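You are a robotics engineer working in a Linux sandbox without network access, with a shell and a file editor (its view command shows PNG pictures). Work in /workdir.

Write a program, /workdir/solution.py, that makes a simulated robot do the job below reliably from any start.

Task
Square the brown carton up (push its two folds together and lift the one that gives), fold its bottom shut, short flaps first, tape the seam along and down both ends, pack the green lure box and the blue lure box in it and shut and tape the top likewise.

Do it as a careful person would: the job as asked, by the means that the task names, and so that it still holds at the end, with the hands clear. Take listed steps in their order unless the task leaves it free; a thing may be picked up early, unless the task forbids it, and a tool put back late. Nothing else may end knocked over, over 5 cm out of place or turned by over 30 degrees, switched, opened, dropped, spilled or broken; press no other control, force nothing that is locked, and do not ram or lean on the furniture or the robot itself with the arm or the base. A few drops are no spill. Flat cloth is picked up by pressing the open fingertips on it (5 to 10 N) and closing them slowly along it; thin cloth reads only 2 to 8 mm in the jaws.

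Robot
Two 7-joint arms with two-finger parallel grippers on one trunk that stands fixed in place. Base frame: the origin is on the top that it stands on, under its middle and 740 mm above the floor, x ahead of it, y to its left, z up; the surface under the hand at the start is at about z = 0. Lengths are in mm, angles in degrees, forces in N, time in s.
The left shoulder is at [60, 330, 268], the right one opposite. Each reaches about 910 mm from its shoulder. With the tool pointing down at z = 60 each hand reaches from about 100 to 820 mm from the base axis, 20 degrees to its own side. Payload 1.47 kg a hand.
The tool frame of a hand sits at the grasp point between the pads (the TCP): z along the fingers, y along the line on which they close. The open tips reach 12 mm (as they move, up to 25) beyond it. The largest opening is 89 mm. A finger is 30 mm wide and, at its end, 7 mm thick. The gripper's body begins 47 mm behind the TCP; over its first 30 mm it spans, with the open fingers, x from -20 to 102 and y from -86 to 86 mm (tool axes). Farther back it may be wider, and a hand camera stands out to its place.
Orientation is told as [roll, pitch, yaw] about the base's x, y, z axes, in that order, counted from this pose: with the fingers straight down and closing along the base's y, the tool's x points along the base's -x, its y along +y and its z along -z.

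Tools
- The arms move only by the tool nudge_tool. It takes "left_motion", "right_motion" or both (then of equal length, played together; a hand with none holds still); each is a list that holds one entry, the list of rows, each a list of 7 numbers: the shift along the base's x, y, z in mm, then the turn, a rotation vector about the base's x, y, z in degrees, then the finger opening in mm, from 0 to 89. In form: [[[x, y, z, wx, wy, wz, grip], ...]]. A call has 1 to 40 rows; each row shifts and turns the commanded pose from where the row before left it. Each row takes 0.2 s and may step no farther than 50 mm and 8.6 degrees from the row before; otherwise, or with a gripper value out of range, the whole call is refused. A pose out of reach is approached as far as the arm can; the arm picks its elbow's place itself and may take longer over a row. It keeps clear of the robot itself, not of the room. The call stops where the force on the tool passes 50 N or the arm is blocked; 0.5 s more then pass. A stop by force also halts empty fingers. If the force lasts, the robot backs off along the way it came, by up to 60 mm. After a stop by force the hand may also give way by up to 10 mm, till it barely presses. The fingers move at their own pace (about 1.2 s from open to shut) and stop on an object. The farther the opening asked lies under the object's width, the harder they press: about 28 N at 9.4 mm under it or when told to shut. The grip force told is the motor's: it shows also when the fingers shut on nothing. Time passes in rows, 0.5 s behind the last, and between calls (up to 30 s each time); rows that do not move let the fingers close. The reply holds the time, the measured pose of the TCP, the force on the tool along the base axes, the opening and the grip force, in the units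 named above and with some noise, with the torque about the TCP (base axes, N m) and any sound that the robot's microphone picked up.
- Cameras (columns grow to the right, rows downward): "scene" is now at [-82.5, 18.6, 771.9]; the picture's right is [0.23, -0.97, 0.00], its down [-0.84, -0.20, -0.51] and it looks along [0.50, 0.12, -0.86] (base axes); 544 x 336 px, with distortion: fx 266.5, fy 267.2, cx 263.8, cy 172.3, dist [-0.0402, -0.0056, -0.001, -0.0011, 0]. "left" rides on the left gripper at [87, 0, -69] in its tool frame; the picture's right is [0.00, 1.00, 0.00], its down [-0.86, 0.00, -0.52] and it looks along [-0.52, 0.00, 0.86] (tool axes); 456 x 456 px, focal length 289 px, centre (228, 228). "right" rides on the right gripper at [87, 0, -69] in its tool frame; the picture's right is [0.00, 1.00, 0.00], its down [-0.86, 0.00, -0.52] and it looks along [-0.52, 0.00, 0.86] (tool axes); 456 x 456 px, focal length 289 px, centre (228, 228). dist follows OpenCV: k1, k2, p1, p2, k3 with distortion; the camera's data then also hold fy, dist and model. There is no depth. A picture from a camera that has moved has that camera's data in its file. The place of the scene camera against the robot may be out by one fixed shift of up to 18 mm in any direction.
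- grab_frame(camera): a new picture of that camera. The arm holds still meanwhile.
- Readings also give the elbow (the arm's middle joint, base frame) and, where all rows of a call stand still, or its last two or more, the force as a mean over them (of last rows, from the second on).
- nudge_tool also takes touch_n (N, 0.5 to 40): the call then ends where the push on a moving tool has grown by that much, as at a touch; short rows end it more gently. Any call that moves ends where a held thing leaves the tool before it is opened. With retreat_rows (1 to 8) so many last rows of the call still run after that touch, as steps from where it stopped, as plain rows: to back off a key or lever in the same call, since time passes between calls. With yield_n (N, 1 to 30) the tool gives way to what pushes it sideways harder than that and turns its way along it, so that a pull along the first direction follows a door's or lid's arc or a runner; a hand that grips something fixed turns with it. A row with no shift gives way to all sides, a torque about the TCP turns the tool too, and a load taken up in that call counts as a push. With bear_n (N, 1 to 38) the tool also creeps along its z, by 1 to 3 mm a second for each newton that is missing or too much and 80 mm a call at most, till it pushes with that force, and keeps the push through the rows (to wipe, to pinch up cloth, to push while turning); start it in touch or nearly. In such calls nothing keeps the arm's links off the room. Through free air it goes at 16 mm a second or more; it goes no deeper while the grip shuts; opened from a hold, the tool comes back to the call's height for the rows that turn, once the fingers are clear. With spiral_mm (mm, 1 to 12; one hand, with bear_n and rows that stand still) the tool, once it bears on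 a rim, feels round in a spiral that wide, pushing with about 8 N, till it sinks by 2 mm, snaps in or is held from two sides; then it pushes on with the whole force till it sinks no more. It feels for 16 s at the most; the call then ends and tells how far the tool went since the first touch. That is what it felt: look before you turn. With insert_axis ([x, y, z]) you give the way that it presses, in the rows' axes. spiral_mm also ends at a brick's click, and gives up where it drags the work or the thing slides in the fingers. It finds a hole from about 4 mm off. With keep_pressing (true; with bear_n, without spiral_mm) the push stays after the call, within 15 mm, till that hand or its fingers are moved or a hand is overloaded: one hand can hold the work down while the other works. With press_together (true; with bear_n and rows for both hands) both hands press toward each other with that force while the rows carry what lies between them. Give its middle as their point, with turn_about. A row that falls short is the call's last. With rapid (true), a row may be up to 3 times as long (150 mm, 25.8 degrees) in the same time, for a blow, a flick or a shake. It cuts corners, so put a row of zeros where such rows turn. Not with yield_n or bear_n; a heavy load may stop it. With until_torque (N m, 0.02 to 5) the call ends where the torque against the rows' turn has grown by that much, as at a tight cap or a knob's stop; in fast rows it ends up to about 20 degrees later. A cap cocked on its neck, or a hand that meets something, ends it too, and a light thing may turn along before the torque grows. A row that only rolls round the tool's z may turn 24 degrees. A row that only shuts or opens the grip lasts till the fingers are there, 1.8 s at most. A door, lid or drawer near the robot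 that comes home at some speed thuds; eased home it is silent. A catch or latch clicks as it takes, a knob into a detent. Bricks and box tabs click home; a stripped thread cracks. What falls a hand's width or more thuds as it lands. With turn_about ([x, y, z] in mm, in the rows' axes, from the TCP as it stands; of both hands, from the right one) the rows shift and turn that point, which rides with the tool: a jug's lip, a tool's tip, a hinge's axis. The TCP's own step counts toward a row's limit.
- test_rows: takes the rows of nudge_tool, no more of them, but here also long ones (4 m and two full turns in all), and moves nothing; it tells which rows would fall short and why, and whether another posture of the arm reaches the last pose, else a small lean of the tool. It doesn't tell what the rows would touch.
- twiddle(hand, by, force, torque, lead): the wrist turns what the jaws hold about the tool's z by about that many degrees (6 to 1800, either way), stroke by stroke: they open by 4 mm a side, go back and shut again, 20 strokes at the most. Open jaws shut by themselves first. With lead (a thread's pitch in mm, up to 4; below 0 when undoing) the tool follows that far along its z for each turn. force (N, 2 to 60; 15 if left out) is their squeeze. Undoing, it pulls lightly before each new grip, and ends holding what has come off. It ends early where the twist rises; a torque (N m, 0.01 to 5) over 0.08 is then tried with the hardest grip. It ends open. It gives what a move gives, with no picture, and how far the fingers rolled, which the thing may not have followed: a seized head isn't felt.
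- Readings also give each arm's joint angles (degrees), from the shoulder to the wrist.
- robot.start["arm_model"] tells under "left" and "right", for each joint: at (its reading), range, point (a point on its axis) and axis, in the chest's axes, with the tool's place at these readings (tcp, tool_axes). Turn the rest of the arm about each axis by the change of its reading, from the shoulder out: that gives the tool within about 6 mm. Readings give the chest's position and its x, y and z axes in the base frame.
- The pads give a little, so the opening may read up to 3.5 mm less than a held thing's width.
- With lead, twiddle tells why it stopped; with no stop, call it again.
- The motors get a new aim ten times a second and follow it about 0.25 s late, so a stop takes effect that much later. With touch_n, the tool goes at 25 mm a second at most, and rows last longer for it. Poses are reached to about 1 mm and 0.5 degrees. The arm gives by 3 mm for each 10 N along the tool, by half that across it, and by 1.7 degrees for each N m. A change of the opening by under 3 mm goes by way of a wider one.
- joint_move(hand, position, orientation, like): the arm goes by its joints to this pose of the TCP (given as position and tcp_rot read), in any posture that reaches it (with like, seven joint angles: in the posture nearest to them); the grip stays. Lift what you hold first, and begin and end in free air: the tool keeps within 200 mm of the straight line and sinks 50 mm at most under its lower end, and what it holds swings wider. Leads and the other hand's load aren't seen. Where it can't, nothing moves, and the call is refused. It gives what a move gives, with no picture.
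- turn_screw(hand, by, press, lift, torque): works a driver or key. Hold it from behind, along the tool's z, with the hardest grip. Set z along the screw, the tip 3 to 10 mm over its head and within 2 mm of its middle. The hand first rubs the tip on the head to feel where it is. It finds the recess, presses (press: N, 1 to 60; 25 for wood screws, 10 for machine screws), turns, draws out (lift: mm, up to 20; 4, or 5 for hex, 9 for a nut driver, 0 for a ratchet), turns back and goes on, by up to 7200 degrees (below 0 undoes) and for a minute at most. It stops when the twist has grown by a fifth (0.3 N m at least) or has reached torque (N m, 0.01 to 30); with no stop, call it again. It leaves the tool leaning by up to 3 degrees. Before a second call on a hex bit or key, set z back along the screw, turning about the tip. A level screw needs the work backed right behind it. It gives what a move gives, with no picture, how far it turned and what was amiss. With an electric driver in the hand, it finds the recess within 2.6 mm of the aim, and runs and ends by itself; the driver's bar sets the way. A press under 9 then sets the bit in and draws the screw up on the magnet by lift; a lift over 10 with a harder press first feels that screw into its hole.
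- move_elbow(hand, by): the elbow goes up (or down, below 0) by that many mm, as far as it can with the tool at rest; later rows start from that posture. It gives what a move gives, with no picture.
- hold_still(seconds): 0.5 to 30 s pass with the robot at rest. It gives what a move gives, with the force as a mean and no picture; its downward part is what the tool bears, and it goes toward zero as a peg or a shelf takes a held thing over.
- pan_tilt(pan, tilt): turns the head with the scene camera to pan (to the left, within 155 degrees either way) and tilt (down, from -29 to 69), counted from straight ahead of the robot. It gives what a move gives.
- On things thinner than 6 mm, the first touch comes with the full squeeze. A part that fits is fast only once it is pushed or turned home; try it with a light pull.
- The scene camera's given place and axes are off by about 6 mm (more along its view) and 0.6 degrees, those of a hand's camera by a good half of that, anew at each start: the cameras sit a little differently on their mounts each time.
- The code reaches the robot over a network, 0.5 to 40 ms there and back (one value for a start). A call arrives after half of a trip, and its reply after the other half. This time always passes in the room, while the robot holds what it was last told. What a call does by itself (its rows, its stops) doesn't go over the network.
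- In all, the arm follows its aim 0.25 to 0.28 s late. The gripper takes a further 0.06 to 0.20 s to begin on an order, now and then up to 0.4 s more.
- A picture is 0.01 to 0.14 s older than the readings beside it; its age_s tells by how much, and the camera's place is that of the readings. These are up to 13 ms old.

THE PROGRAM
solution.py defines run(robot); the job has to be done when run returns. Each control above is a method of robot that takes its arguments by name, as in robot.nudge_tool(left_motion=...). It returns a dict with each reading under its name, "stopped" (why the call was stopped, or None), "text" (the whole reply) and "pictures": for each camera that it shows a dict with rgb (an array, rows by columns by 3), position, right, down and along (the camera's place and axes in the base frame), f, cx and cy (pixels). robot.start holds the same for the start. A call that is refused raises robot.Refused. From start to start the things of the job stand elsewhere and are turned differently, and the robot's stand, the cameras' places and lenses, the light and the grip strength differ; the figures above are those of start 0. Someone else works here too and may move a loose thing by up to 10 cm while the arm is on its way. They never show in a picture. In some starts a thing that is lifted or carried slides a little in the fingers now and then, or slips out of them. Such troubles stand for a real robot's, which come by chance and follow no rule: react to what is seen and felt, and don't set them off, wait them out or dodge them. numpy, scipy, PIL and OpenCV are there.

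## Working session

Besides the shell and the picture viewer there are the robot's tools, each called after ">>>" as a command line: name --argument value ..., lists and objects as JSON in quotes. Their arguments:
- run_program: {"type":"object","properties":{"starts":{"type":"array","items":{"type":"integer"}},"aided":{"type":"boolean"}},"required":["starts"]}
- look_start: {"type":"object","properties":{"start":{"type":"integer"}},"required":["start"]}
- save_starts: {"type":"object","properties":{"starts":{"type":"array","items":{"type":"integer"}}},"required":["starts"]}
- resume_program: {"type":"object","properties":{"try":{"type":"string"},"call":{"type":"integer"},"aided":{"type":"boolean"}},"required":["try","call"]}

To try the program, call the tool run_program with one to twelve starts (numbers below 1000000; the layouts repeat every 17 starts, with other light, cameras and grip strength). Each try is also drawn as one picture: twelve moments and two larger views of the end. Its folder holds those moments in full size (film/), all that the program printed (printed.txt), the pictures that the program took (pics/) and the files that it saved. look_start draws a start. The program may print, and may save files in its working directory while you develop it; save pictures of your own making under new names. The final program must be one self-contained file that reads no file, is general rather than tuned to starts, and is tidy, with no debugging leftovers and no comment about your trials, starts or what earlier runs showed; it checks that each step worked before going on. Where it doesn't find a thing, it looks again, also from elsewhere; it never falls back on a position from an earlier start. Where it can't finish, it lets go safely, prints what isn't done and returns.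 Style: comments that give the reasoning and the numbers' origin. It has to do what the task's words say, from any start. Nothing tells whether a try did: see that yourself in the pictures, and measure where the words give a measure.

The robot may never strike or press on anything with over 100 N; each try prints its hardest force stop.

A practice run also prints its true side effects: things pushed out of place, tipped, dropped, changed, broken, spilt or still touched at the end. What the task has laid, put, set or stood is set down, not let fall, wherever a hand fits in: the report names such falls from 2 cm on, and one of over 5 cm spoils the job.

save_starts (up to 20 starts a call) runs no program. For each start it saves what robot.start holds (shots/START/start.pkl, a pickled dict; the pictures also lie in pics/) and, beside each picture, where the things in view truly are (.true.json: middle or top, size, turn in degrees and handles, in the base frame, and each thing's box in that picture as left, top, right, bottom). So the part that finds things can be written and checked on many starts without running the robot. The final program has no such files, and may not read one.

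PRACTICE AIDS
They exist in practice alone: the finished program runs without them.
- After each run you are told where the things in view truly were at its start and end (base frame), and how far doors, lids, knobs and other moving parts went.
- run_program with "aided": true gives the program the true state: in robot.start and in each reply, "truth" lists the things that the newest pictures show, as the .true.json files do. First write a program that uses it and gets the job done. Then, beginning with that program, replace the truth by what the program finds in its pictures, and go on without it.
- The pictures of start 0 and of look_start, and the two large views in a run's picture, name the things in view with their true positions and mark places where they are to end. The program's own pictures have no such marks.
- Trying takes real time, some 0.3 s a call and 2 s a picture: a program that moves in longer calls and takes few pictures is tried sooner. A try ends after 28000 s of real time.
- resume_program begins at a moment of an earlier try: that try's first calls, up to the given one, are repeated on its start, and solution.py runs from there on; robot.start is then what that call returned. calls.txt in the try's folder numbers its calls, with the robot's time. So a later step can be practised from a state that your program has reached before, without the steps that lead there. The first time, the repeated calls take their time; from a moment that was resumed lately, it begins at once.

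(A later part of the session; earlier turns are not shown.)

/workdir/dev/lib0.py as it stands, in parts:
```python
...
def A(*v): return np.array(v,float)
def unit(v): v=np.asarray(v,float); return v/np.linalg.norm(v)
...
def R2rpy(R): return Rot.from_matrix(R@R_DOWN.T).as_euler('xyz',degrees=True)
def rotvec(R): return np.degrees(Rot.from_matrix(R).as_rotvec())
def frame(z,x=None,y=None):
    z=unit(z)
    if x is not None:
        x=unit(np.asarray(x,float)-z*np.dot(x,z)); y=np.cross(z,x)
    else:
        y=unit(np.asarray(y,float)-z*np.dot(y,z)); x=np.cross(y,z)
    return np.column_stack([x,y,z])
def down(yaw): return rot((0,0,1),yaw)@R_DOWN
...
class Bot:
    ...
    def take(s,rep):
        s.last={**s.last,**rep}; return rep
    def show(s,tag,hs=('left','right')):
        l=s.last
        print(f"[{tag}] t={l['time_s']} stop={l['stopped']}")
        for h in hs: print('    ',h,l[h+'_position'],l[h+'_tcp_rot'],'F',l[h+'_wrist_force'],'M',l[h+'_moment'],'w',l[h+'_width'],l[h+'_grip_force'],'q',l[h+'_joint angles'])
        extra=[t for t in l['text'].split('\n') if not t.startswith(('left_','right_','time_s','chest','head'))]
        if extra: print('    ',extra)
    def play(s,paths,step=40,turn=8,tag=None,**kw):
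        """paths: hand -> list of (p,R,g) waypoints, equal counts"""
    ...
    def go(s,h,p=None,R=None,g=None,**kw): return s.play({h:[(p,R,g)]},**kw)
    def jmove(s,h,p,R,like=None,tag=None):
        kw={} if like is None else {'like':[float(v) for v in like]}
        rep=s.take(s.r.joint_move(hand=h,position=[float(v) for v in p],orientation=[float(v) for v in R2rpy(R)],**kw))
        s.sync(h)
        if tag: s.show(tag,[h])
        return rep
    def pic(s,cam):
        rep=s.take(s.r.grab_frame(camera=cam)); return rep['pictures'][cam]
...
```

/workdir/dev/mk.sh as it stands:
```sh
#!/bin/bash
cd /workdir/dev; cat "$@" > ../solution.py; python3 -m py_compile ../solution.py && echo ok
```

>>> run_program --starts '[10]' --aided true

```text
start 10: the program ran to its end; ended at 14 s after 18 calls; force stops 0; side effects: none; picture: runs/003_start10/film.png
truly, at the start (base frame, mm): green lure box middle [239.0, 184.0, 16.0], turned 12.0 degrees; brown carton inside top [93.0, -15.0, 79.0], turned -86.0 degrees; blue lure box middle [215.0, 334.0, 16.0], turned 152.0 degrees; carton leaflet middle [584.0, -113.0, 133.0], turned -91.0 degrees; teal t-shirt middle [626.0, -530.0, 39.0]; shirt basket middle [622.0, -526.0, 35.0], turned -90.0 degrees; red tape gun middle [187.0, -471.0, 29.0], turned 7.0 degrees; brown carton back top flap middle [221.0, -156.0, 11.0], turned to 0.0 degrees (shut 90.0, open 0.0)
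truly, at the end (base frame, mm): green lure box middle [239.0, 184.0, 16.0], turned 12.0 degrees; brown carton inside top [93.0, -15.0, 79.0], turned -86.0 degrees; blue lure box middle [215.0, 334.0, 16.0], turned 152.0 degrees; carton leaflet middle [584.0, -113.0, 133.0], turned -91.0 degrees; brown carton front top flap middle [211.0, -7.0, 2.0], turned to 0.0 degrees (shut 90.0, open 0.0); brown carton back top flap middle [221.0, -156.0, 11.0], turned to 0.0 degrees (shut 90.0, open 0.0); brown carton left top flap middle [205.0, 28.0, 8.0], turned to 0.0 degrees (shut 90.0, open 0.0); brown carton back wall middle [140.0, -162.0, 11.0], turned to 178.0 degrees (shut 90.0, open 0.0); brown carton left wall middle [128.0, 23.0, 8.0], turned to 2.0 degrees (shut 90.0, open 0.0); yellow wiping cloth middle [581.0, 226.0, 22.0]; brown carton left bottom flap middle [50.0, 18.0, 8.0], turned to 0.0 degrees (shut 90.0, open 0.0); brown carton front bottom flap middle [49.0, -18.0, 2.0], turned to 0.0 degrees (shut 90.0, open 0.0); brown carton back bottom flap middle [59.0, -167.0, 11.0], turned to 0.0 degrees (shut 90.0, open 0.0)
truly, parts that move: brown carton back top flap turns from 90 (shut) to 0 (open) degrees: 0 at the start, 0 to 0 on the way, 0 at the end; brown carton right top flap turns from 90 (shut) to 0 (open) degrees: -0 at the start, -0 to -0 on the way, -0 at the end; brown carton right wall turns from 90 (shut) to 0 (open) degrees: 2 at the start, 2 to 2 on the way, 2 at the end; brown carton back wall turns from 90 (shut) to 0 (open) degrees: 178 at the start, 178 to 178 on the way, 178 at the end; brown carton back bottom flap turns from 90 (shut) to 0 (open) degrees: 0 at the start, 0 to 0 on the way, 0 at the end; brown carton front top flap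 turns from 90 (shut) to 0 (open) degrees: 0 at the start, 0 to 0 on the way, 0 at the end; brown carton left top flap turns from 90 (shut) to 0 (open) degrees: 0 at the start, 0 to 0 on the way, 0 at the end; brown carton left wall turns from 90 (shut) to 0 (open) degrees: 2 at the start, 2 to 2 on the way, 2 at the end
 q [78.6, -52.1, -55.7, 147.9, -55.7, 64.9, -124.1]
     ["right joints allow a turn about the tool's z of: [360.0, -60.0]"]
[c] t=12.6 stop=None
     right [422.3, -50.9, 199.5] [-0.4, -14.9, 0.0] F [0.9, 0.0, -0.6] M [0.03, 0.0, -0.03] w 88.9 0.1 q [114.5, -21.4, -68.5, 131.5, -39.8, 52.8, -110.7]
     ["right joints allow a turn about the tool's z of: [300.0, -80.0]"]
      T {'name': 'green lure box', 'centre': [239.0, 184.0, 16.0], 'size': [165.0, 50.0, 32.0], 'yaw': 12.0, 'tilt': 0, 'foot_top_z': [0.0, 32.0]}
      T {'name': 'brown carton inside', 'top': [93.0, -15.0, 79.0], 'size': [208.0, 138.0], 'yaw': -86.0}
      T {'name': 'blue lure box', 'centre': [215.0, 334.0, 16.0], 'size': [165.0, 50.0, 32.0], 'yaw': 152.0, 'tilt': 0, 'foot_top_z': [0.0, 32.0]}
      T {'name': 'carton leaflet', 'centre': [584.0, -113.0, 133.0], 'size': [420.0, 193.0, 265.0], 'yaw': -91.0, 'tilt': 0, 'foot_top_z': [0.0, 265.0]}
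      T {'name': 'brown carton front top flap', 'centre': [211.0, -7.0, 2.0], 'handles': [[241.0, -5.0, 2.0]], 'axis': [0.07, -1.0, 0.0], 'pivot': [173.0, -9.0, 2.0], 'now': 0.0}
      T {'name': 'brown carton back top flap', 'centre': [221.0, -156.0, 11.0], 'handles': [[251.0, -154.0, 11.0]], 'axis': [-0.07, 1.0, 0.0], 'pivot': [183.0, -159.0, 11.0], 'now': 0.0}
      T {'name': 'brown carton left top flap', 'centre': [205.0, 28.0, 8.0], 'handles': [[235.0, 30.0, 8.0]], 'axis': [-0.07, 1.0, -0.03], 'pivot': [167.0, 26.0, 8.0], 'now': 0.0}
      T {'name': 'brown carton back wall', 'centre': [140.0, -162.0, 11.0], 'axis': [-1.0, -0.07, 0.0], 'pivot': [147.0, -271.0, 9.0], 'now': 178.0}
      T {'name': 'brown carton left wall', 'centre': [128.0, 23.0, 8.0], 'axis': [-1.0, -0.07, 0.0], 'pivot': [133.0, -52.0, 9.0], 'now': 2.0}
      T {'name': 'yellow wiping cloth', 'centre': [581.0, 226.0, 22.0], 'corners': [[513.0, 281.0, 45.0], [518.0, 140.0, 47.0], [693.0, 227.0, 11.0], [671.0, 270.0, 15.0]], 'top_z': 64.0}
      T {'name': 'brown carton left bottom flap', 'centre': [50.0, 18.0, 8.0], 'handles': [[22.0, -8.0, 9.0]], 'axis': [0.07, -1.0, 0.03], 'pivot': [89.0, 20.0, 8.0], 'now': 0.0}
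      T {'name': 'brown carton front bottom flap', 'centre': [49.0, -18.0, 2.0], 'handles': [[17.0, 16.0, 2.0]], 'axis': [-0.07, 1.0, 0.0], 'pivot': [87.0, -15.0, 2.0], 'now': 0.0}
      T {'name': 'brown carton back bottom flap', 'centre': [59.0, -167.0, 11.0], 'handles': [[32.0, -205.0, 11.0]], 'axis': [0.07, -1.0, 0.0], 'pivot': [97.0, -165.0, 11.0], 'now': 0.0}
```

```bash
cd /workdir; ls -R runs/003_start10; cat runs/003_start10/calls.txt; grep -v ' T ' runs/003_start10/printed.txt
```

```text
runs/003_start10:
calls.txt
film
film.png
pics
printed.txt
solution.py

runs/003_start10/film:
00_0s.png
01_0s.png
02_5s.png
03_5s.png
04_8s.png
05_8s.png
06_14s.png
07_14s.png
08_14s.png
09_14s.png
10_14s.png
11_14s.png

runs/003_start10/pics:
000_left.json
000_left.png
000_right.json
000_right.png
000_scene.json
000_scene.png
003_right.json
003_right.png
005_right.json
005_right.png
008_right.json
008_right.png
010_right.json
010_right.png
012_scene.json
012_scene.png
015_right.json
015_right.png
017_right.json
017_right.png
020_scene.json
020_scene.png
1 1.8 s nudge_tool
2 2.9 s nudge_tool
3 2.9 s grab_frame
4 4.2 s nudge_tool
5 4.2 s grab_frame
6 5.2 s nudge_tool
7 5.2 s grab_frame
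8 6.1 s nudge_tool
9 6.1 s grab_frame
10 8.1 s pan_tilt
11 8.1 s grab_frame
12 10.0 s nudge_tool
13 11.1 s nudge_tool
14 11.1 s grab_frame
15 12.6 s nudge_tool
16 12.7 s grab_frame
17 14.0 s pan_tilt
18 14.0 s grab_frame
dict_keys(['stopped', 'text', 'time_s', 'left_position', 'left_tcp_rot', 'left_wrist_force', 'left_moment', 'left_width', 'left_grip_force', 'left_joint angles', 'left_elbow', 'right_position', 'right_tcp_rot', 'right_wrist_force', 'right_moment', 'right_width', 'right_grip_force', 'right_joint angles', 'right_elbow', 'chest position', 'chest axes', 'head pan, tilt', 'truth', 'pictures', 'arm_model'])
[a] t=1.8 stop=None
     right [399.3, -451.1, 298.7] [0.1, -0.3, -0.1] F [-0.6, -0.4, -0.5] M [0.0, -0.03, -0.01] w 88.9 0.1 q [60.4, -53.4, -53.4, 124.8, -40.3, 92.7, -160.9]
     ["right joints allow a turn about the tool's z of: [360.0, -50.0]"]
[b] t=2.9 stop=None
     right [330.4, -500.3, 248.7] [0.1, 20.0, -0.1] F [-0.5, 0.0, 0.5] M [-0.01, 0.01, 0.03] w 88.9 0.0 q [62.2, -53.4, -63.5, 123.3, -40.9, 107.8, -165.4]
     ["right joints allow a turn about the tool's z of: [360.0, -50.0]"]
dict_keys(['stopped', 'text', 'time_s', 'left_position', 'left_tcp_rot', 'left_wrist_force', 'left_moment', 'left_width', 'left_grip_force', 'left_joint angles', 'left_elbow', 'right_position', 'right_tcp_rot', 'right_wrist_force', 'right_moment', 'right_width', 'right_grip_force', 'right_joint angles', 'right_elbow', "right joints allow a turn about the tool's z of", 'chest position', 'chest axes', 'head pan, tilt', 'truth', 'pictures']) dict_keys([])
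[c] t=4.2 stop=None
     right [330.0, -479.1, 96.7] [0.0, 20.4, -0.1] F [-0.6, 0.6, -0.7] M [0.02, 0.01, -0.02] w 88.9 0.1 q [67.2, -56.5, -82.7, 138.3, -54.0, 89.0, -158.7]
     ["right joints allow a turn about the tool's z of: [360.0, -20.0]"]
[c] t=5.2 stop=None
     right [389.7, -450.0, 87.6] [0.2, 30.3, 0.1] F [-0.9, 0.7, -0.1] M [-0.03, 0.01, 0.02] w 88.9 0.1 q [93.9, -54.2, -97.3, 120.8, -47.7, 94.6, -155.8]
     ["right joints allow a turn about the tool's z of: [360.0, -30.0]"]
[c] t=6.1 stop=None
     right [370.4, -420.5, 36.5] [-0.3, 40.1, -0.3] F [0.2, 1.3, 0.8] M [0.02, 0.03, 0.0] w 88.9 0.1 q [104.9, -58.8, -107.7, 118.6, -47.4, 96.4, -151.1]
     ["right joints allow a turn about the tool's z of: [360.0, -30.0]"]
[c] t=10.0 stop=None
     right [380.5, -330.3, 250.5] [0.1, -0.3, 0.0] F [0.7, 0.6, 0.1] M [-0.02, -0.04, -0.04] w 88.9 0.1 q [72.3, -59.1, -51.3, 137.9, -42.1, 88.5, -139.2]
     ["right joints allow a turn about the tool's z of: [360.0, -70.0]"]
[c] t=11.1 stop=None
     right [420.5, -249.6, 200.0] [-0.3, -14.7, 0.0] F [0.5, -0.7, -0.4] M [0.03, 0.04, 0.01] w 88.9 0.1 q [78.6, -52.1, -55.7, 147.9, -55.7, 64.9, -124.1]
     ["right joints allow a turn about the tool's z of: [360.0, -60.0]"]
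[c] t=12.6 stop=None
     right [422.3, -50.9, 199.5] [-0.4, -14.9, 0.0] F [0.9, 0.0, -0.6] M [0.03, 0.0, -0.03] w 88.9 0.1 q [114.5, -21.4, -68.5, 131.5, -39.8, 52.8, -110.7]
     ["right joints allow a turn about the tool's z of: [300.0, -80.0]"]
```

View /workdir/runs/003_start10/film.png

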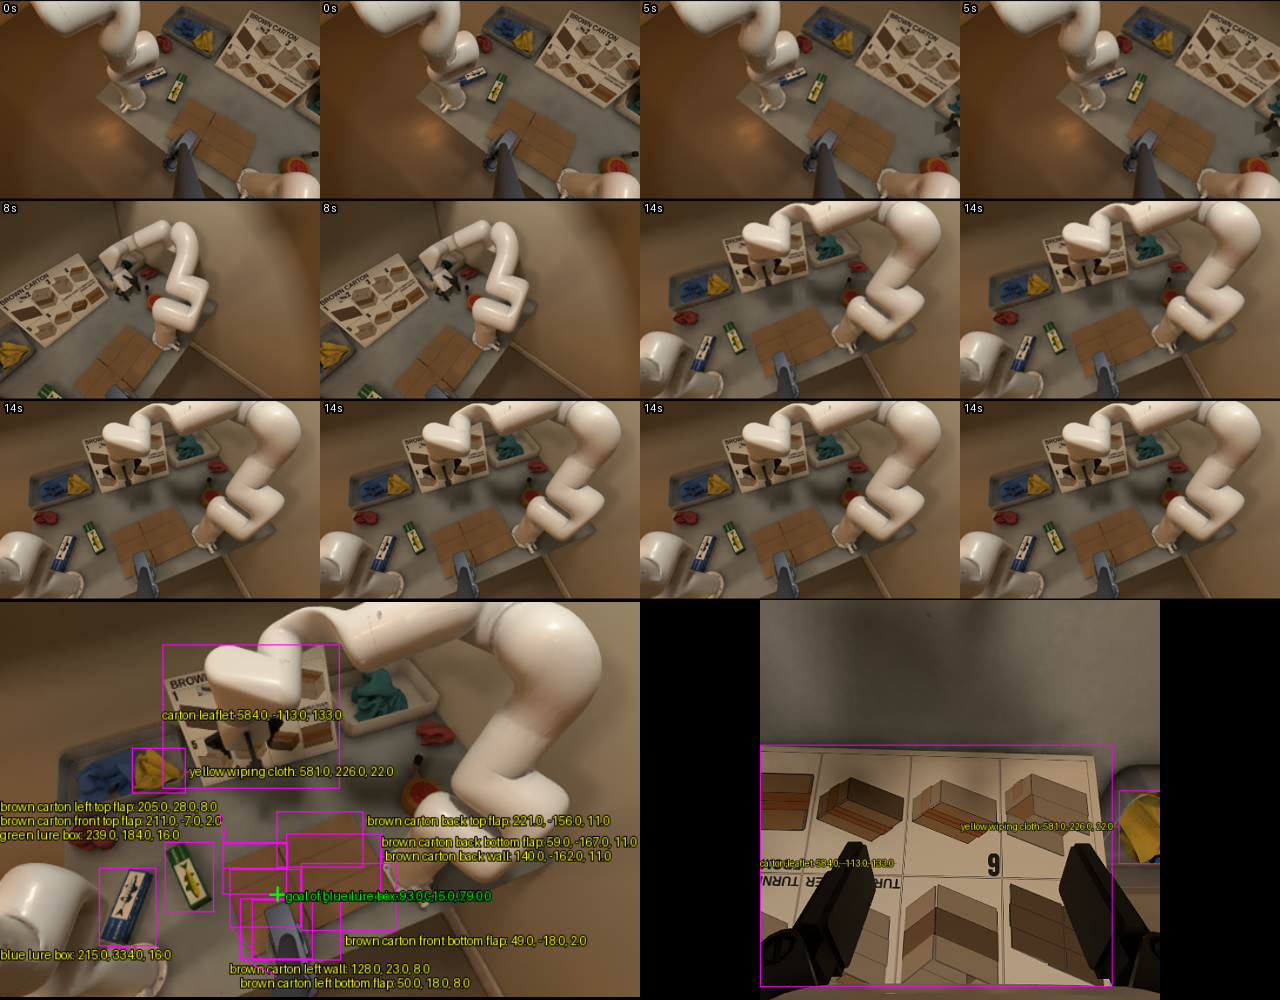

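```bash
cd /workdir; cat > dev/mont.py <<'EOF'
import sys,cv2,numpy as np,glob,os
# usage: mont.py out cols scale files...
out=sys.argv[1];cols=int(sys.argv[2]);sc=float(sys.argv[3]);fs=sys.argv[4:]
ims=[]
for f in fs:
    im=cv2.imread(f)
    g=min(2.2,215/np.percentile(im,99.3))
    im=np.clip(im*g,0,255).astype(np.uint8)
    im=cv2.resize(im,None,fx=sc,fy=sc,interpolation=cv2.INTER_CUBIC if sc>1 else cv2.INTER_AREA)
    cv2.putText(im,os.path.basename(f)[:-4],(3,14),0,.5,(0,255,255),1)
    ims.append(im)
H=max(i.shape[0] for i in ims);W=max(i.shape[1] for i in ims)
ims=[cv2.copyMakeBorder(i,0,H-i.shape[0],0,W-i.shape[1],0) for i in ims]
while len(ims)%cols: ims.append(ims[0]*0)
cv2.imwrite(out,np.vstack([np.hstack(ims[i:i+cols]) for i in range(0,len(ims),cols)]))
EOF
P=runs/003_start10/pics; python3 dev/mont.py v/a.png 2 1.6 $P/003_right.png $P/005_right.png $P/008_right.png $P/010_right.png;  python3 dev/mont.py v/b.png 2 1.6 $P/015_right.png $P/017_right.png
```

```text
(no output)
```

View /workdir/v/a.png

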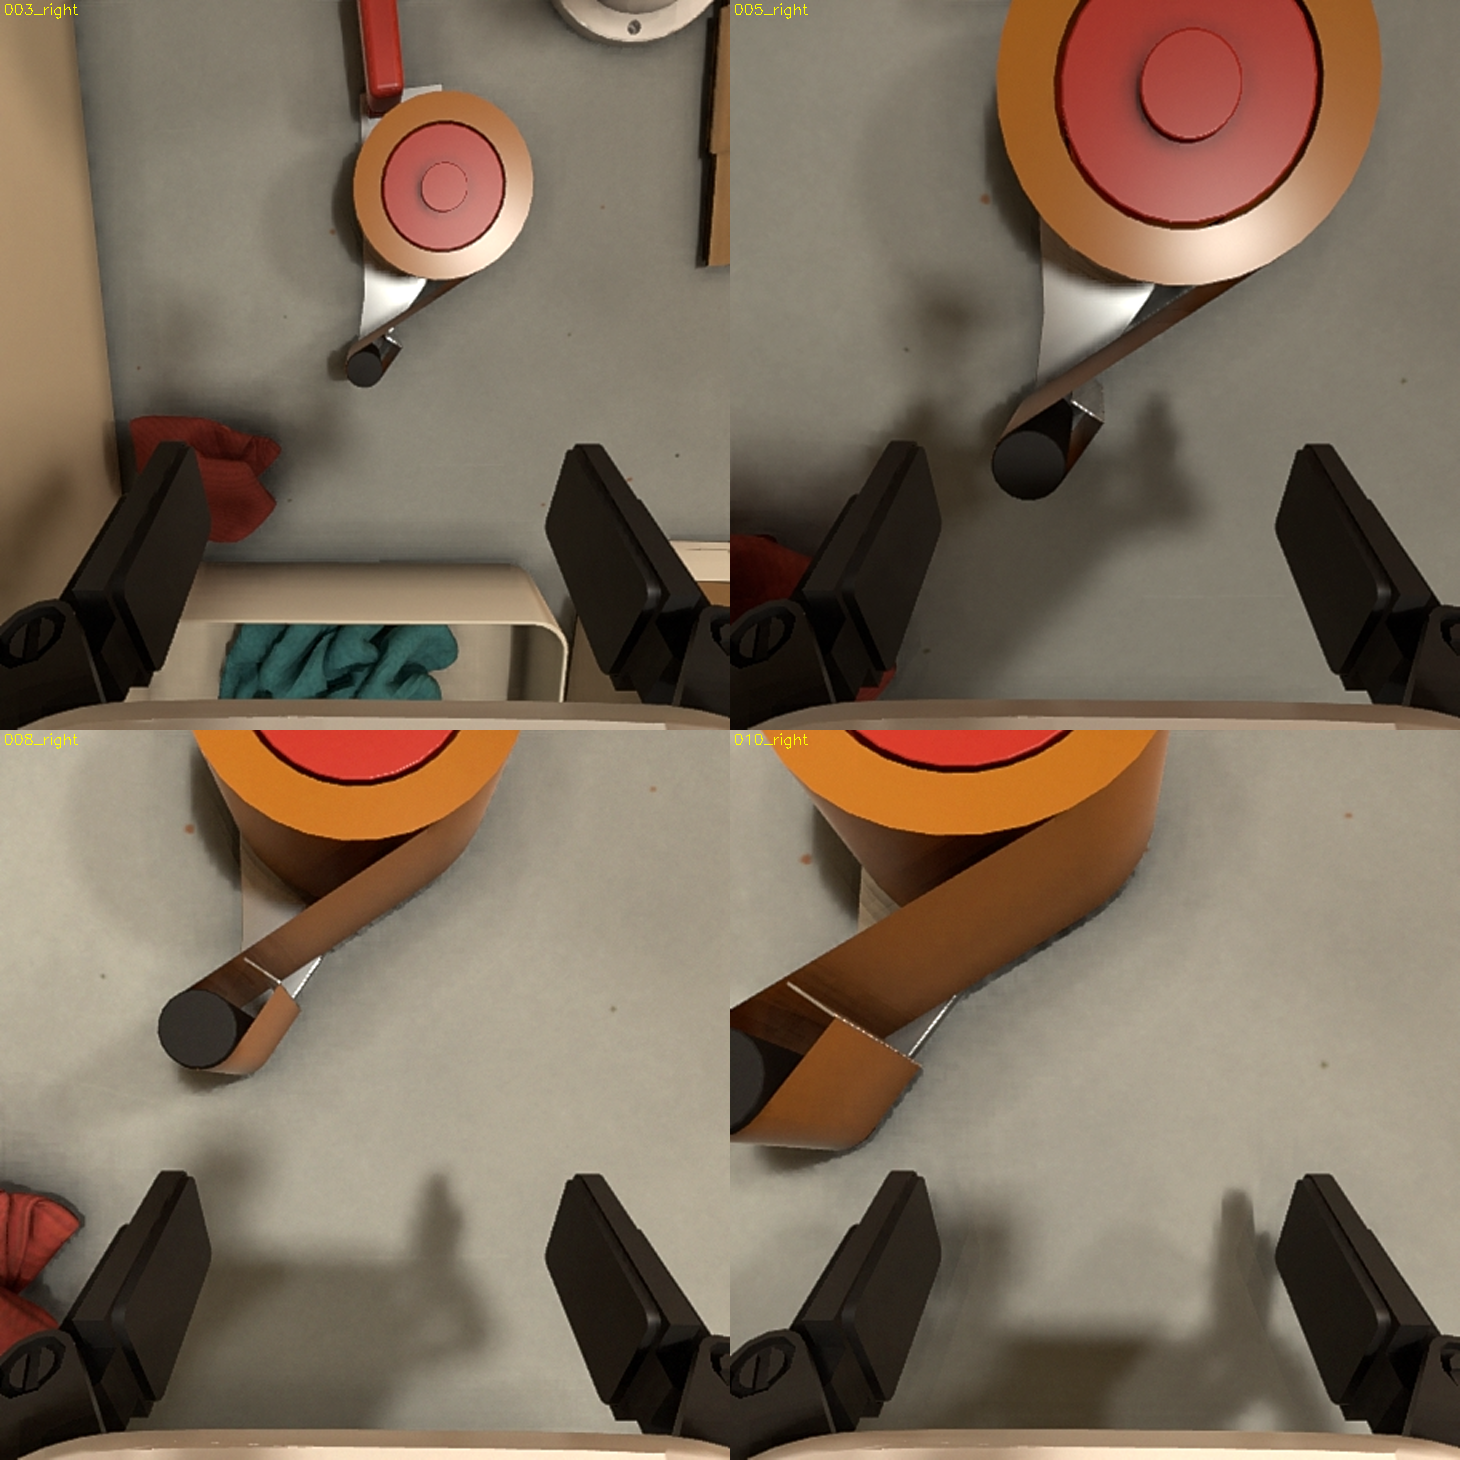

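View /workdir/v/b.png

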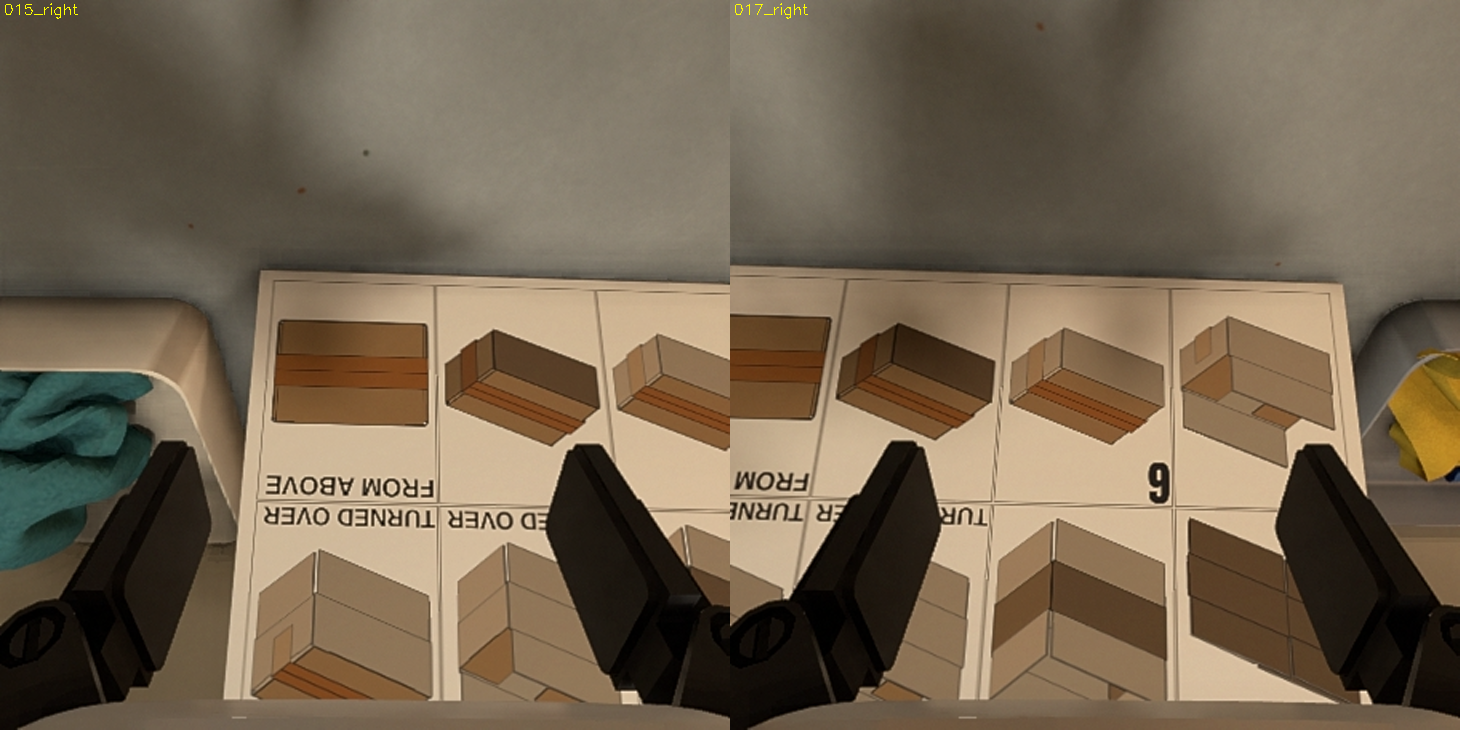

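```bash
cd /workdir/dev && cat > kin.py <<'EOF'
class Arm:
    def __init__(s,m,chest):
        s.q0=np.radians(m['at']); s.rng=np.array(m['range'],float)
        s.pt=np.array(m['point'],float)+chest; s.ax=np.array([unit(a) for a in m['axis']])
        s.tcp=np.array(m['tcp'],float)+chest
        U,_,V=np.linalg.svd(np.array(m['tool_axes']).T); s.Rt=U@V
    def fk(s,q):
        R=np.eye(3);t=np.zeros(3);P=[];W=[]
        for i,a in enumerate(np.radians(q)-s.q0):
            P.append(R@s.pt[i]+t);W.append(R@s.ax[i])
            k=s.ax[i];K=np.array([[0,-k[2],k[1]],[k[2],0,-k[0]],[-k[1],k[0],0]])
            Ri=np.eye(3)+np.sin(a)*K+(1-np.cos(a))*K@K
            t=t+R@(s.pt[i]-Ri@s.pt[i]);R=R@Ri
        return R@s.tcp+t,R@s.Rt,np.array(P),np.array(W)
    def ik(s,p,R,q,it=60,margin=3,bias=None):
        q=np.array(q,float)
        for i in range(it):
            p0,R0,P,W=s.fk(q)
            e=np.r_[p-p0,200*np.radians(rotvec(R@R0.T))]
            err=np.linalg.norm(e)
            if err<.3 and (bias is None or i>it-15): break
            J=np.vstack([np.cross(W,p0-P).T,200*W.T])
            if err>80:e*=80/err
            Ji=J.T@np.linalg.inv(J@J.T+100*np.eye(6))
            dq=np.degrees(Ji@e)
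            if bias is not None and i<=it-15: dq+=(np.eye(7)-Ji@J)@(bias(q))
            q=np.clip(q+dq,s.rng[:,0]+margin,s.rng[:,1]-margin)
        return q,err
EOF
cat > t.py <<'EOF'
exec(open('lib0.py').read());exec(open('kin.py').read())
np.set_printoptions(precision=2,suppress=True,linewidth=200)
d=pickle.load(open('../shots/6/start.pkl','rb'))
for h in('left','right'):
    a=Arm(d['arm_model'][h],A(0,0,267.8))
    p,R,P,W=a.fk(np.zeros(7));print(p,'\n',R,'\n',P,'\n',W)
    for i in (0,4,10,12):
        e=pickle.load(open(f'../shots/{i}/start.pkl','rb'))
        p,R,P,W=a.fk(e[h+'_joint angles']);print(p,e[h+'_position'],R2rpy(R),P[3],e[h+'_elbow'])
EOF
python3 t.py
```

```text
[ -40.75  330.08 1150.16] 
 [[-1. -0.  0.]
 [ 0. -1.  0.]
 [ 0.  0.  1.]] 
 [[  60.    330.    267.8 ]
 [  60.    330.    267.8 ]
 [  60.05  329.94  560.81]
 [ 112.6   329.95  560.81]
 [  35.15  330.    903.35]
 [  35.15  330.    903.35]
 [ -40.77  330.06 1000.36]] 
 [[ 0.  0. -1.]
 [ 0.  1.  0.]
 [-0. -0. -1.]
 [ 0.  1. -0.]
 [-0. -0. -1.]
 [ 0.  1. -0.]
 [-0. -0. -1.]]
[429.3  316.38 274.65] [429.4, 316.4, 275.2] [ 0.04 -0.02 -0.04] [ 73.39 545.12 473.12] [73.5, 544.6, 473.7]
[586.24 287.94 237.36] [585.7, 288.5, 237.4] [-0.07 -0.03  0.04] [194.63 456.63 501.18] [193.7, 456.9, 503.9]
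[186.47 710.15 342.71] [186.3, 710.1, 342.8] [ 0.05 -0.03 -0.01] [ 46.14 307.45 564.31] [45.8, 308.0, 565.5]
[403.84 225.97 294.12] [403.8, 225.9, 294.4] [-0.01  0.05  0.03] [ 83.48 505.19 507.33] [80.8, 508.6, 508.2]
[ -41.01 -330.03 1150.12] 
 [[-1. -0. -0.]
 [ 0. -1. -0.]
 [-0. -0.  1.]] 
 [[  60.   -330.    267.8 ]
 [  60.   -330.    267.8 ]
 [  59.98 -329.95  560.79]
 [ 112.55 -329.98  560.83]
 [  35.06 -329.96  903.35]
 [  35.06 -329.96  903.35]
 [ -40.93 -330.02 1000.32]] 
 [[ 0.  0.  1.]
 [-0.  1.  0.]
 [ 0.  0.  1.]
 [ 0.  1.  0.]
 [-0. -0.  1.]
 [ 0.  1.  0.]
 [-0. -0.  1.]]
[ 549.74 -329.82  274.86] [549.7, -330.3, 275.0] [ 0.02 -0.08 -0.04] [ 147.58 -473.    513.78] [149.5, -471.7, 514.4]
[386.38 -68.12 309.15] [385.9, -67.7, 309.1] [ 0.04 -0.09 -0.03] [  54.51 -337.46  565.36] [53.8, -337.8, 567.0]
[ 549.41 -329.77  215.91] [549.6, -330.6, 216.3] [-0.   -0.02 -0.02] [ 156.57 -491.15  498.73] [154.6, -491.2, 498.3]
[ 549.71 -330.55  215.91] [549.6, -330.4, 216.0] [-0.01 -0.   -0.11] [ 200.23 -561.17  392.42] [201.0, -557.6, 391.9]
```

```bash
cd /workdir/dev && cat > e2.py <<'EOF'
def tr(b,key):
    return next((t for t in b.last.get('truth',[]) if t['name'].endswith(key)),None)
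def brief(b):
    out=[]
    for t in b.last.get('truth',[]):
        n=t['name']
        if 'carton ' in n and 'leaflet' not in n:
            n=n.replace('brown carton ','')
            out.append(f"{n}:{t.get('now',t.get('yaw'))}@{[int(v) for v in t.get('pivot',t.get('top'))]}")
        elif 'gun' in n or 'lure' in n or 'tape' in n: out.append(f"{n}:{t.get('centre')} yaw {t.get('yaw')} tilt {t.get('tilt')}")
    print('      T',' | '.join(out))
def run(robot):
    b=Bot(robot)
    b.take(robot.pan_tilt(pan=-15,tilt=62))
    b.go('right',(400,-200,120),down(0),tag='a')
    b.go('right',(400,-330,35),down(0),tag='a')
    b.go('right',(400,-330,0),touch_n=3,step=3,tag='touch open')
    b.go('right',(400,-330,40),g=0); b.go('right',g=0)
    b.take(robot.hold_still(seconds=1));b.show('closed',['right'])
    b.go('right',(400,-330,0),touch_n=3,step=3,tag='touch closed')
    b.go('right',(400,-330,80),g=89)
    b.go('right',(300,-180,60),down(0),tag='above')
    b.pic('right');brief(b)
    b.go('right',(300,-180,35))
    b.go('right',(300,-180,10),touch_n=3,step=3,tag='touch carton')
    b.go('right',b.p['right']+A(0,0,-1),tag='press')
    b.go('right',b.p['right']+A(40,-10,0),step=10,tag='drag')
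    b.go('right',b.p['right']+A(0,0,80),g=0,tag='up')
    b.pic('scene');brief(b)
EOF
./mk.sh lib0.py kin.py e2.py
```

```text
ok
```

>>> run_program --starts '[6]' --aided true

```text
start 6: the program ran to its end; ended at 22 s after 17 calls; force stops 0; side effects: none; picture: runs/004_start6/film.png
truly, at the start (base frame, mm): green lure box middle [229.0, 78.0, 16.0], turned -177.0 degrees; brown carton inside top [194.0, -87.0, 79.0], turned -88.0 degrees; blue lure box middle [218.0, 293.0, 16.0], turned -147.0 degrees; red sock middle [437.0, 363.0, 22.0]; carton leaflet middle [576.0, -156.0, 133.0], turned -81.0 degrees; yellow wiping cloth middle [581.0, 176.0, 22.0]; blue wiping cloth middle [623.0, 319.0, 21.0]; washing basket middle [622.0, 264.0, 25.0], turned -90.0 degrees; brown carton back top flap middle [318.0, -232.0, 11.0], turned to 0.0 degrees (shut 90.0, open 0.0); brown carton front top flap middle [312.0, -82.0, 2.0], turned to 0.0 degrees (shut 90.0, open 0.0); brown carton left top flap middle [307.0, -47.0, 8.0], turned to 0.0 degrees (shut 90.0, open 0.0); brown carton back wall middle [237.0, -235.0, 11.0], turned to 178.0 degrees (shut 90.0, open 0.0); brown carton left wall middle [229.0, -51.0, 8.0], turned to 2.0 degrees (shut 90.0, open 0.0); brown carton left bottom flap middle [152.0, -54.0, 8.0], turned to 0.0 degrees (shut 90.0, open 0.0); brown carton back bottom flap middle [156.0, -239.0, 11.0], turned to 0.0 degrees (shut 90.0, open 0.0); brown carton front bottom flap middle [149.0, -89.0, 2.0], turned to 0.0 degrees (shut 90.0, open 0.0)
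truly, at the end (base frame, mm): green lure box middle [229.0, 78.0, 16.0], turned -177.0 degrees; brown carton inside top [204.0, -96.0, 79.0], turned -85.0 degrees; blue lure box middle [218.0, 293.0, 16.0], turned -147.0 degrees; brown carton back top flap middle [336.0, -234.0, 11.0], turned to 0.4 degrees (shut 90.0, open 0.0); brown carton back wall middle [255.0, -241.0, 11.0], turned to 178.0 degrees (shut 90.0, open 0.0); brown carton front top flap middle [322.0, -84.0, 2.0], turned to 0.1 degrees (shut 90.0, open 0.0); brown carton left top flap middle [315.0, -50.0, 8.0], turned to 0.0 degrees (shut 90.0, open 0.0); brown carton left wall middle [238.0, -57.0, 8.0], turned to 2.0 degrees (shut 90.0, open 0.0); brown carton back bottom flap middle [174.0, -249.0, 11.0], turned to 0.0 degrees (shut 90.0, open 0.0); brown carton front bottom flap middle [160.0, -100.0, 2.0], turned to 0.0 degrees (shut 90.0, open 0.0); red sock middle [437.0, 363.0, 22.0]; carton leaflet middle [576.0, -156.0, 133.0], turned -81.0 degrees; brown carton left bottom flap middle [161.0, -64.0, 8.0], turned to 0.0 degrees (shut 90.0, open 0.0); yellow wiping cloth middle [581.0, 176.0, 22.0]; blue wiping cloth middle [623.0, 319.0, 21.0]; washing basket middle [622.0, 264.0, 25.0], turned -90.0 degrees
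truly, parts that move: brown carton back top flap turns from 90 (shut) to 0 (open) degrees: 0 at the start, 0 to 0.4 on the way, 0.4 at the end; brown carton front top flap turns from 90 (shut) to 0 (open) degrees: 0 at the start, 0 to 0.1 on the way, 0.1 at the end; brown carton left top flap turns from 90 (shut) to 0 (open) degrees: 0 at the start, 0 to 0 on the way, 0 at the end; brown carton back wall turns from 90 (shut) to 0 (open) degrees: 178 at the start, 178 to 178 on the way, 178 at the end; brown carton left wall turns from 90 (shut) to 0 (open) degrees: 2 at the start, 2 to 2 on the way, 2 at the end; brown carton left bottom flap turns from 90 (shut) to 0 (open) degrees: 0 at the start, 0 to 0 on the way, 0 at the end; brown carton back bottom flap turns from 90 (shut) to 0 (open) degrees: 0 at the start, 0 to 0 on the way, 0 at the end; brown carton front bottom flap turns from 90 (shut) to 0 (open) degrees: 0 at the start, 0 to 0 on the way, 0 at the end
w lies on the row's line, as far along as the tool got"]
[above] t=16.0 stop=None
     right [299.4, -180.6, 58.2] [0.0, -0.2, 0.0] F [-0.5, 0.6, 0.0] M [-0.01, 0.01, 0.0] w 88.7 0.2 q [74.2, -22.4, -49.1, 165.1, -31.4, 33.8, -125.8]
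     ["right joints allow a turn about the tool's z of: [360.0, -70.0]"]
      T green lure box:[229.0, 78.0, 16.0] yaw -177.0 tilt 0 | inside:-88.0@[194, -87, 79] | blue lure box:[218.0, 293.0, 16.0] yaw -147.0 tilt 0 | back top flap:0.0@[280, -234, 11] | back wall:178.0@[242, -345, 9] | front top flap:0.0@[274, -84, 2] | left top flap:0.0@[268, -49, 8] | left wall:2.0@[232, -126, 9] | back bottom flap:0.0@[194, -237, 11] | front bottom flap:0.0@[188, -88, 2] | left bottom flap:0.0@[190, -52, 8]
[touch carton] t=18.5 stop=stopped in row 6 (right hand): the force on the tool changed by as much as was asked; the commanded pose now lies on the row's line, as far along as the tool got
     right [300.1, -180.2, 24.7] [0.0, -0.2, 0.0] F [0.5, -0.1, 0.6] M [-0.05, 0.02, 0.0] w 88.7 0.3 q [80.6, -11.4, -55.2, 166.0, -25.4, 22.3, -130.3]
     ["right joints allow a turn about the tool's z of: [320.0, -70.0]", "stopped in row 6 (right hand): the force on the tool changed by as much as was asked; the commanded pose now lies on the row's line, as far along as the tool got"]
[press] t=19.3 stop=None
     right [299.4, -179.9, 24.6] [0.0, -0.2, 0.0] F [0.5, -0.8, 3.2] M [-0.09, 0.09, 0.02] w 88.7 0.9 q [80.5, -11.4, -55.0, 166.1, -25.5, 22.3, -130.2]
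     ["right joints allow a turn about the tool's z of: [320.0, -70.0]"]
[drag] t=20.8 stop=None
     right [339.6, -190.5, 24.7] [0.1, -0.1, -0.1] F [-1.4, -0.4, 1.1] M [-0.05, -0.01, -0.02] w 88.7 0.4 q [87.1, -4.9, -63.3, 161.1, -12.0, 21.4, -144.8]
     ["right joints allow a turn about the tool's z of: [320.0, -70.0]"]
[up] t=22.0 stop=None
     right [338.7, -191.3, 104.4] [-0.1, -0.1, -0.1] F [0.2, -0.3, -1.0] M [0.04, -0.01, 0.03] w 24.5 0.9 q [72.6, -27.2, -48.8, 157.3, -29.2, 45.2, -131.4]
     ["right joints allow a turn about the tool's z of: [360.0, -70.0]"]
      T green lure box:[229.0, 78.0, 16.0] yaw -177.0 tilt 0 | inside:-85.0@[204, -96, 79] | blue lure box:[218.0, 293.0, 16.0] yaw -147.0 tilt 0 | back top flap:0.4@[298, -237, 11] | back wall:178.0@[265, -351, 9] | front top flap:0.1@[284, -88, 2] | left top flap:0.0@[277, -53, 8] | left wall:2.0@[245, -132, 9] | back bottom flap:0.0@[212, -245, 11] | front bottom flap:0.0@[198, -96, 2] | left bottom flap:0.0@[199, -61, 8]
```

```bash
cd /workdir; head -18 runs/004_start6/printed.txt | cut -c1-200
```

```text
[a] t=2.9 stop=None
     right [399.3, -202.1, 119.9] [0.0, 0.1, 0.0] F [0.7, -0.8, 0.3] M [-0.01, -0.02, 0.0] w 88.9 0.1 q [57.9, -13.3, -37.6, 147.7, -11.7, 43.6, -150.5]
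     ["right joints allow a turn about the tool's z of: [330.0, -60.0]"]
[a] t=4.9 stop=None
     right [400.7, -331.6, 35.4] [0.1, 0.0, 0.1] F [-0.2, 1.0, 0.3] M [-0.02, -0.01, -0.02] w 88.9 0.0 q [85.0, -2.9, -86.6, 155.5, -6.8, 24.8, -175.6]
     ["right joints allow a turn about the tool's z of: [350.0, -40.0]"]
[touch open] t=7.4 stop=stopped in row 10 (right hand): the force on the tool changed by as much as was asked; the commanded pose now lies on the row's line, as far along as the tool got
     right [400.8, -331.4, 12.2] [0.0, 0.0, 0.1] F [-0.2, 0.1, 0.5] M [0.05, -0.03, -0.01] w 88.9 0.4 q [108.9, -13.7, -115.3, 154.0, -32.5, 23.4, -156.8]
     ["right joints allow a turn about the tool's z of: [350.0, -40.0]", "stopped in row 10 (right hand): the force on the tool changed by as much as was asked; the commanded pose now lies on the row'
[closed] t=11.0 stop=None
     right [399.6, -330.0, 40.2] [-0.1, 0.1, 0.0] F [1.1, 0.5, -0.4] M [0.01, 0.01, 0.02] w 0.1 22.2 q [83.5, -13.0, -88.1, 154.5, -27.8, 28.9, -159.7]
[touch closed] t=13.0 stop=stopped in row 7 (right hand): the force on the tool changed by as much as was asked; the commanded pose now lies on the row's line, as far along as the tool got
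     right [399.7, -328.9, 24.5] [-0.1, 0.1, 0.0] F [-1.1, 0.5, 2.0] M [0.01, 0.0, -0.01] w 0.1 22.5 q [95.7, -16.4, -101.9, 153.8, -36.6, 27.7, -153.3]
     ["right joints allow a turn about the tool's z of: [350.0, -40.0]", "stopped in row 7 (right hand): the force on the tool changed by as much as was asked; the commanded pose now lies on the row's
[above] t=16.0 stop=None
     right [299.4, -180.6, 58.2] [0.0, -0.2, 0.0] F [-0.5, 0.6, 0.0] M [-0.01, 0.01, 0.0] w 88.7 0.2 q [74.2, -22.4, -49.1, 165.1, -31.4, 33.8, -125.8]
     ["right joints allow a turn about the tool's z of: [360.0, -70.0]"]
      T green lure box:[229.0, 78.0, 16.0] yaw -177.0 tilt 0 | inside:-88.0@[194, -87, 79] | blue lure box:[218.0, 293.0, 16.0] yaw -147.0 tilt 0 | back top flap:0.0@[280, -234, 11] | back wall:178.0@
```

```bash
cd /workdir/dev && python3 - <<'EOF'
s=open('lib0.py').read()
s=s.replace("""        extra=[t for t in l['text'].split('\\n') if not t.startswith(('left_','right_','time_s','chest','head'))]""","""        extra=[t for t in l['text'].split('\\n') if not t.startswith(('left_','right_','time_s','chest','head','left joints','right joints','stopped'))]""")
s=s.replace("""print(f"[{tag}] t={l['time_s']} stop={l['stopped']}")""","""print(f"[{tag}] t={l['time_s']}",(l['stopped'] or '')[:110])""")
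s=s.replace("""'q',l[h+'_joint angles'])""","""'q',[int(v) for v in l[h+'_joint angles']])""")
s+='''
def tr(b,key):
    return next((t for t in b.last.get('truth',[]) if t['name'].endswith(key)),None)
def brief(b):
    out=[]
    for t in b.last.get('truth',[]):
        n=t['name']
        if 'carton ' in n and 'leaflet' not in n:
            n=''.join(w[0] for w in n.replace('brown carton ','').split())
            out.append(f"{n}:{t.get('now',t.get('yaw'))}@{[int(v) for v in t.get('pivot',t.get('top'))]}".replace(' ',''))
        elif 'gun' in n or 'tape' in n: out.append(f"{n}:{t.get('centre')} yaw {t.get('yaw')} tilt {t.get('tilt')}")
    print('      T',' '.join(sorted(out)))
def at(R,pt,off): return np.array(pt,float)-R@np.array(off,float)
np.set_printoptions(precision=1,suppress=True,linewidth=200)
'''
open('lib0.py','w').write(s)
EOF
cat > e3.py <<'EOF'
def run(robot):
    b=Bot(robot)
    b.take(robot.pan_tilt(pan=-15,tilt=62))
    b.go('right',(240,-180,60),down(30),tag='above')
    b.go('right',(240,-180,30))
    b.go('right',(240,-180,10),touch_n=3,step=3)
    b.go('right',b.p['right']+A(0,0,-3),tag='press')
    b.go('right',b.p['right']+A(70,-10,0),step=10,tag='drag')
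    b.go('right',b.p['right']+A(0,0,150),g=0,tag='up')
    b.pic('scene');brief(b)
    w=tr(b,'back wall'); pr=A(*w['pivot']); v=-A(*w['axis']); v=unit(v); u=np.cross(Z,v) # u: to left fold
    pr[2]=0; pl=pr+370*u
    RL=frame(-Z*np.cos(.2)-u*np.sin(.2),x=u); RR=frame(-Z*np.cos(.2)+u*np.sin(.2),x=-u)
    E=(-15,0,24.5)
    b.jmove('right',at(RR,pr-u*20+Z*100,E),RR,like=[0,0,0,150,0,30,-90],tag='jr')
    b.go('left',at(RL,pl+u*15+Z*150,E),RL,g=0,tag='l')
    b.play({'left':[(at(RL,pl+u*15+Z*4.5,E),RL,0)],'right':[(at(RR,pr-u*15+Z*4.5,E),RR,0)]},step=25,tag='down')
    b.go('left',at(RL,pl+u*2+Z*4.5,E),step=5,tag='l in')
    b.go('right',at(RR,pr+u*10+Z*4.5,E),step=3,touch_n=10,tag='r in')
    b.pic('scene');brief(b)
    p0=b.p['right'].copy()
    for th in (4,8,15,25,40,60,75,90):
        t=np.radians(th)
        b.go('right',p0+u*(150*(1-np.cos(t))+2)+Z*150*np.sin(t)*(1 if th<30 else .9),step=8,tag=f'th{th}')
        b.pic('scene');brief(b)
    b.go('right',b.p['right']-u*60,step=10,tag='release')
    b.pic('scene');brief(b)
    b.take(robot.hold_still(seconds=10))
    b.pic('scene');brief(b)
EOF
./mk.sh lib0.py kin.py e3.py
```

```text
ok
```

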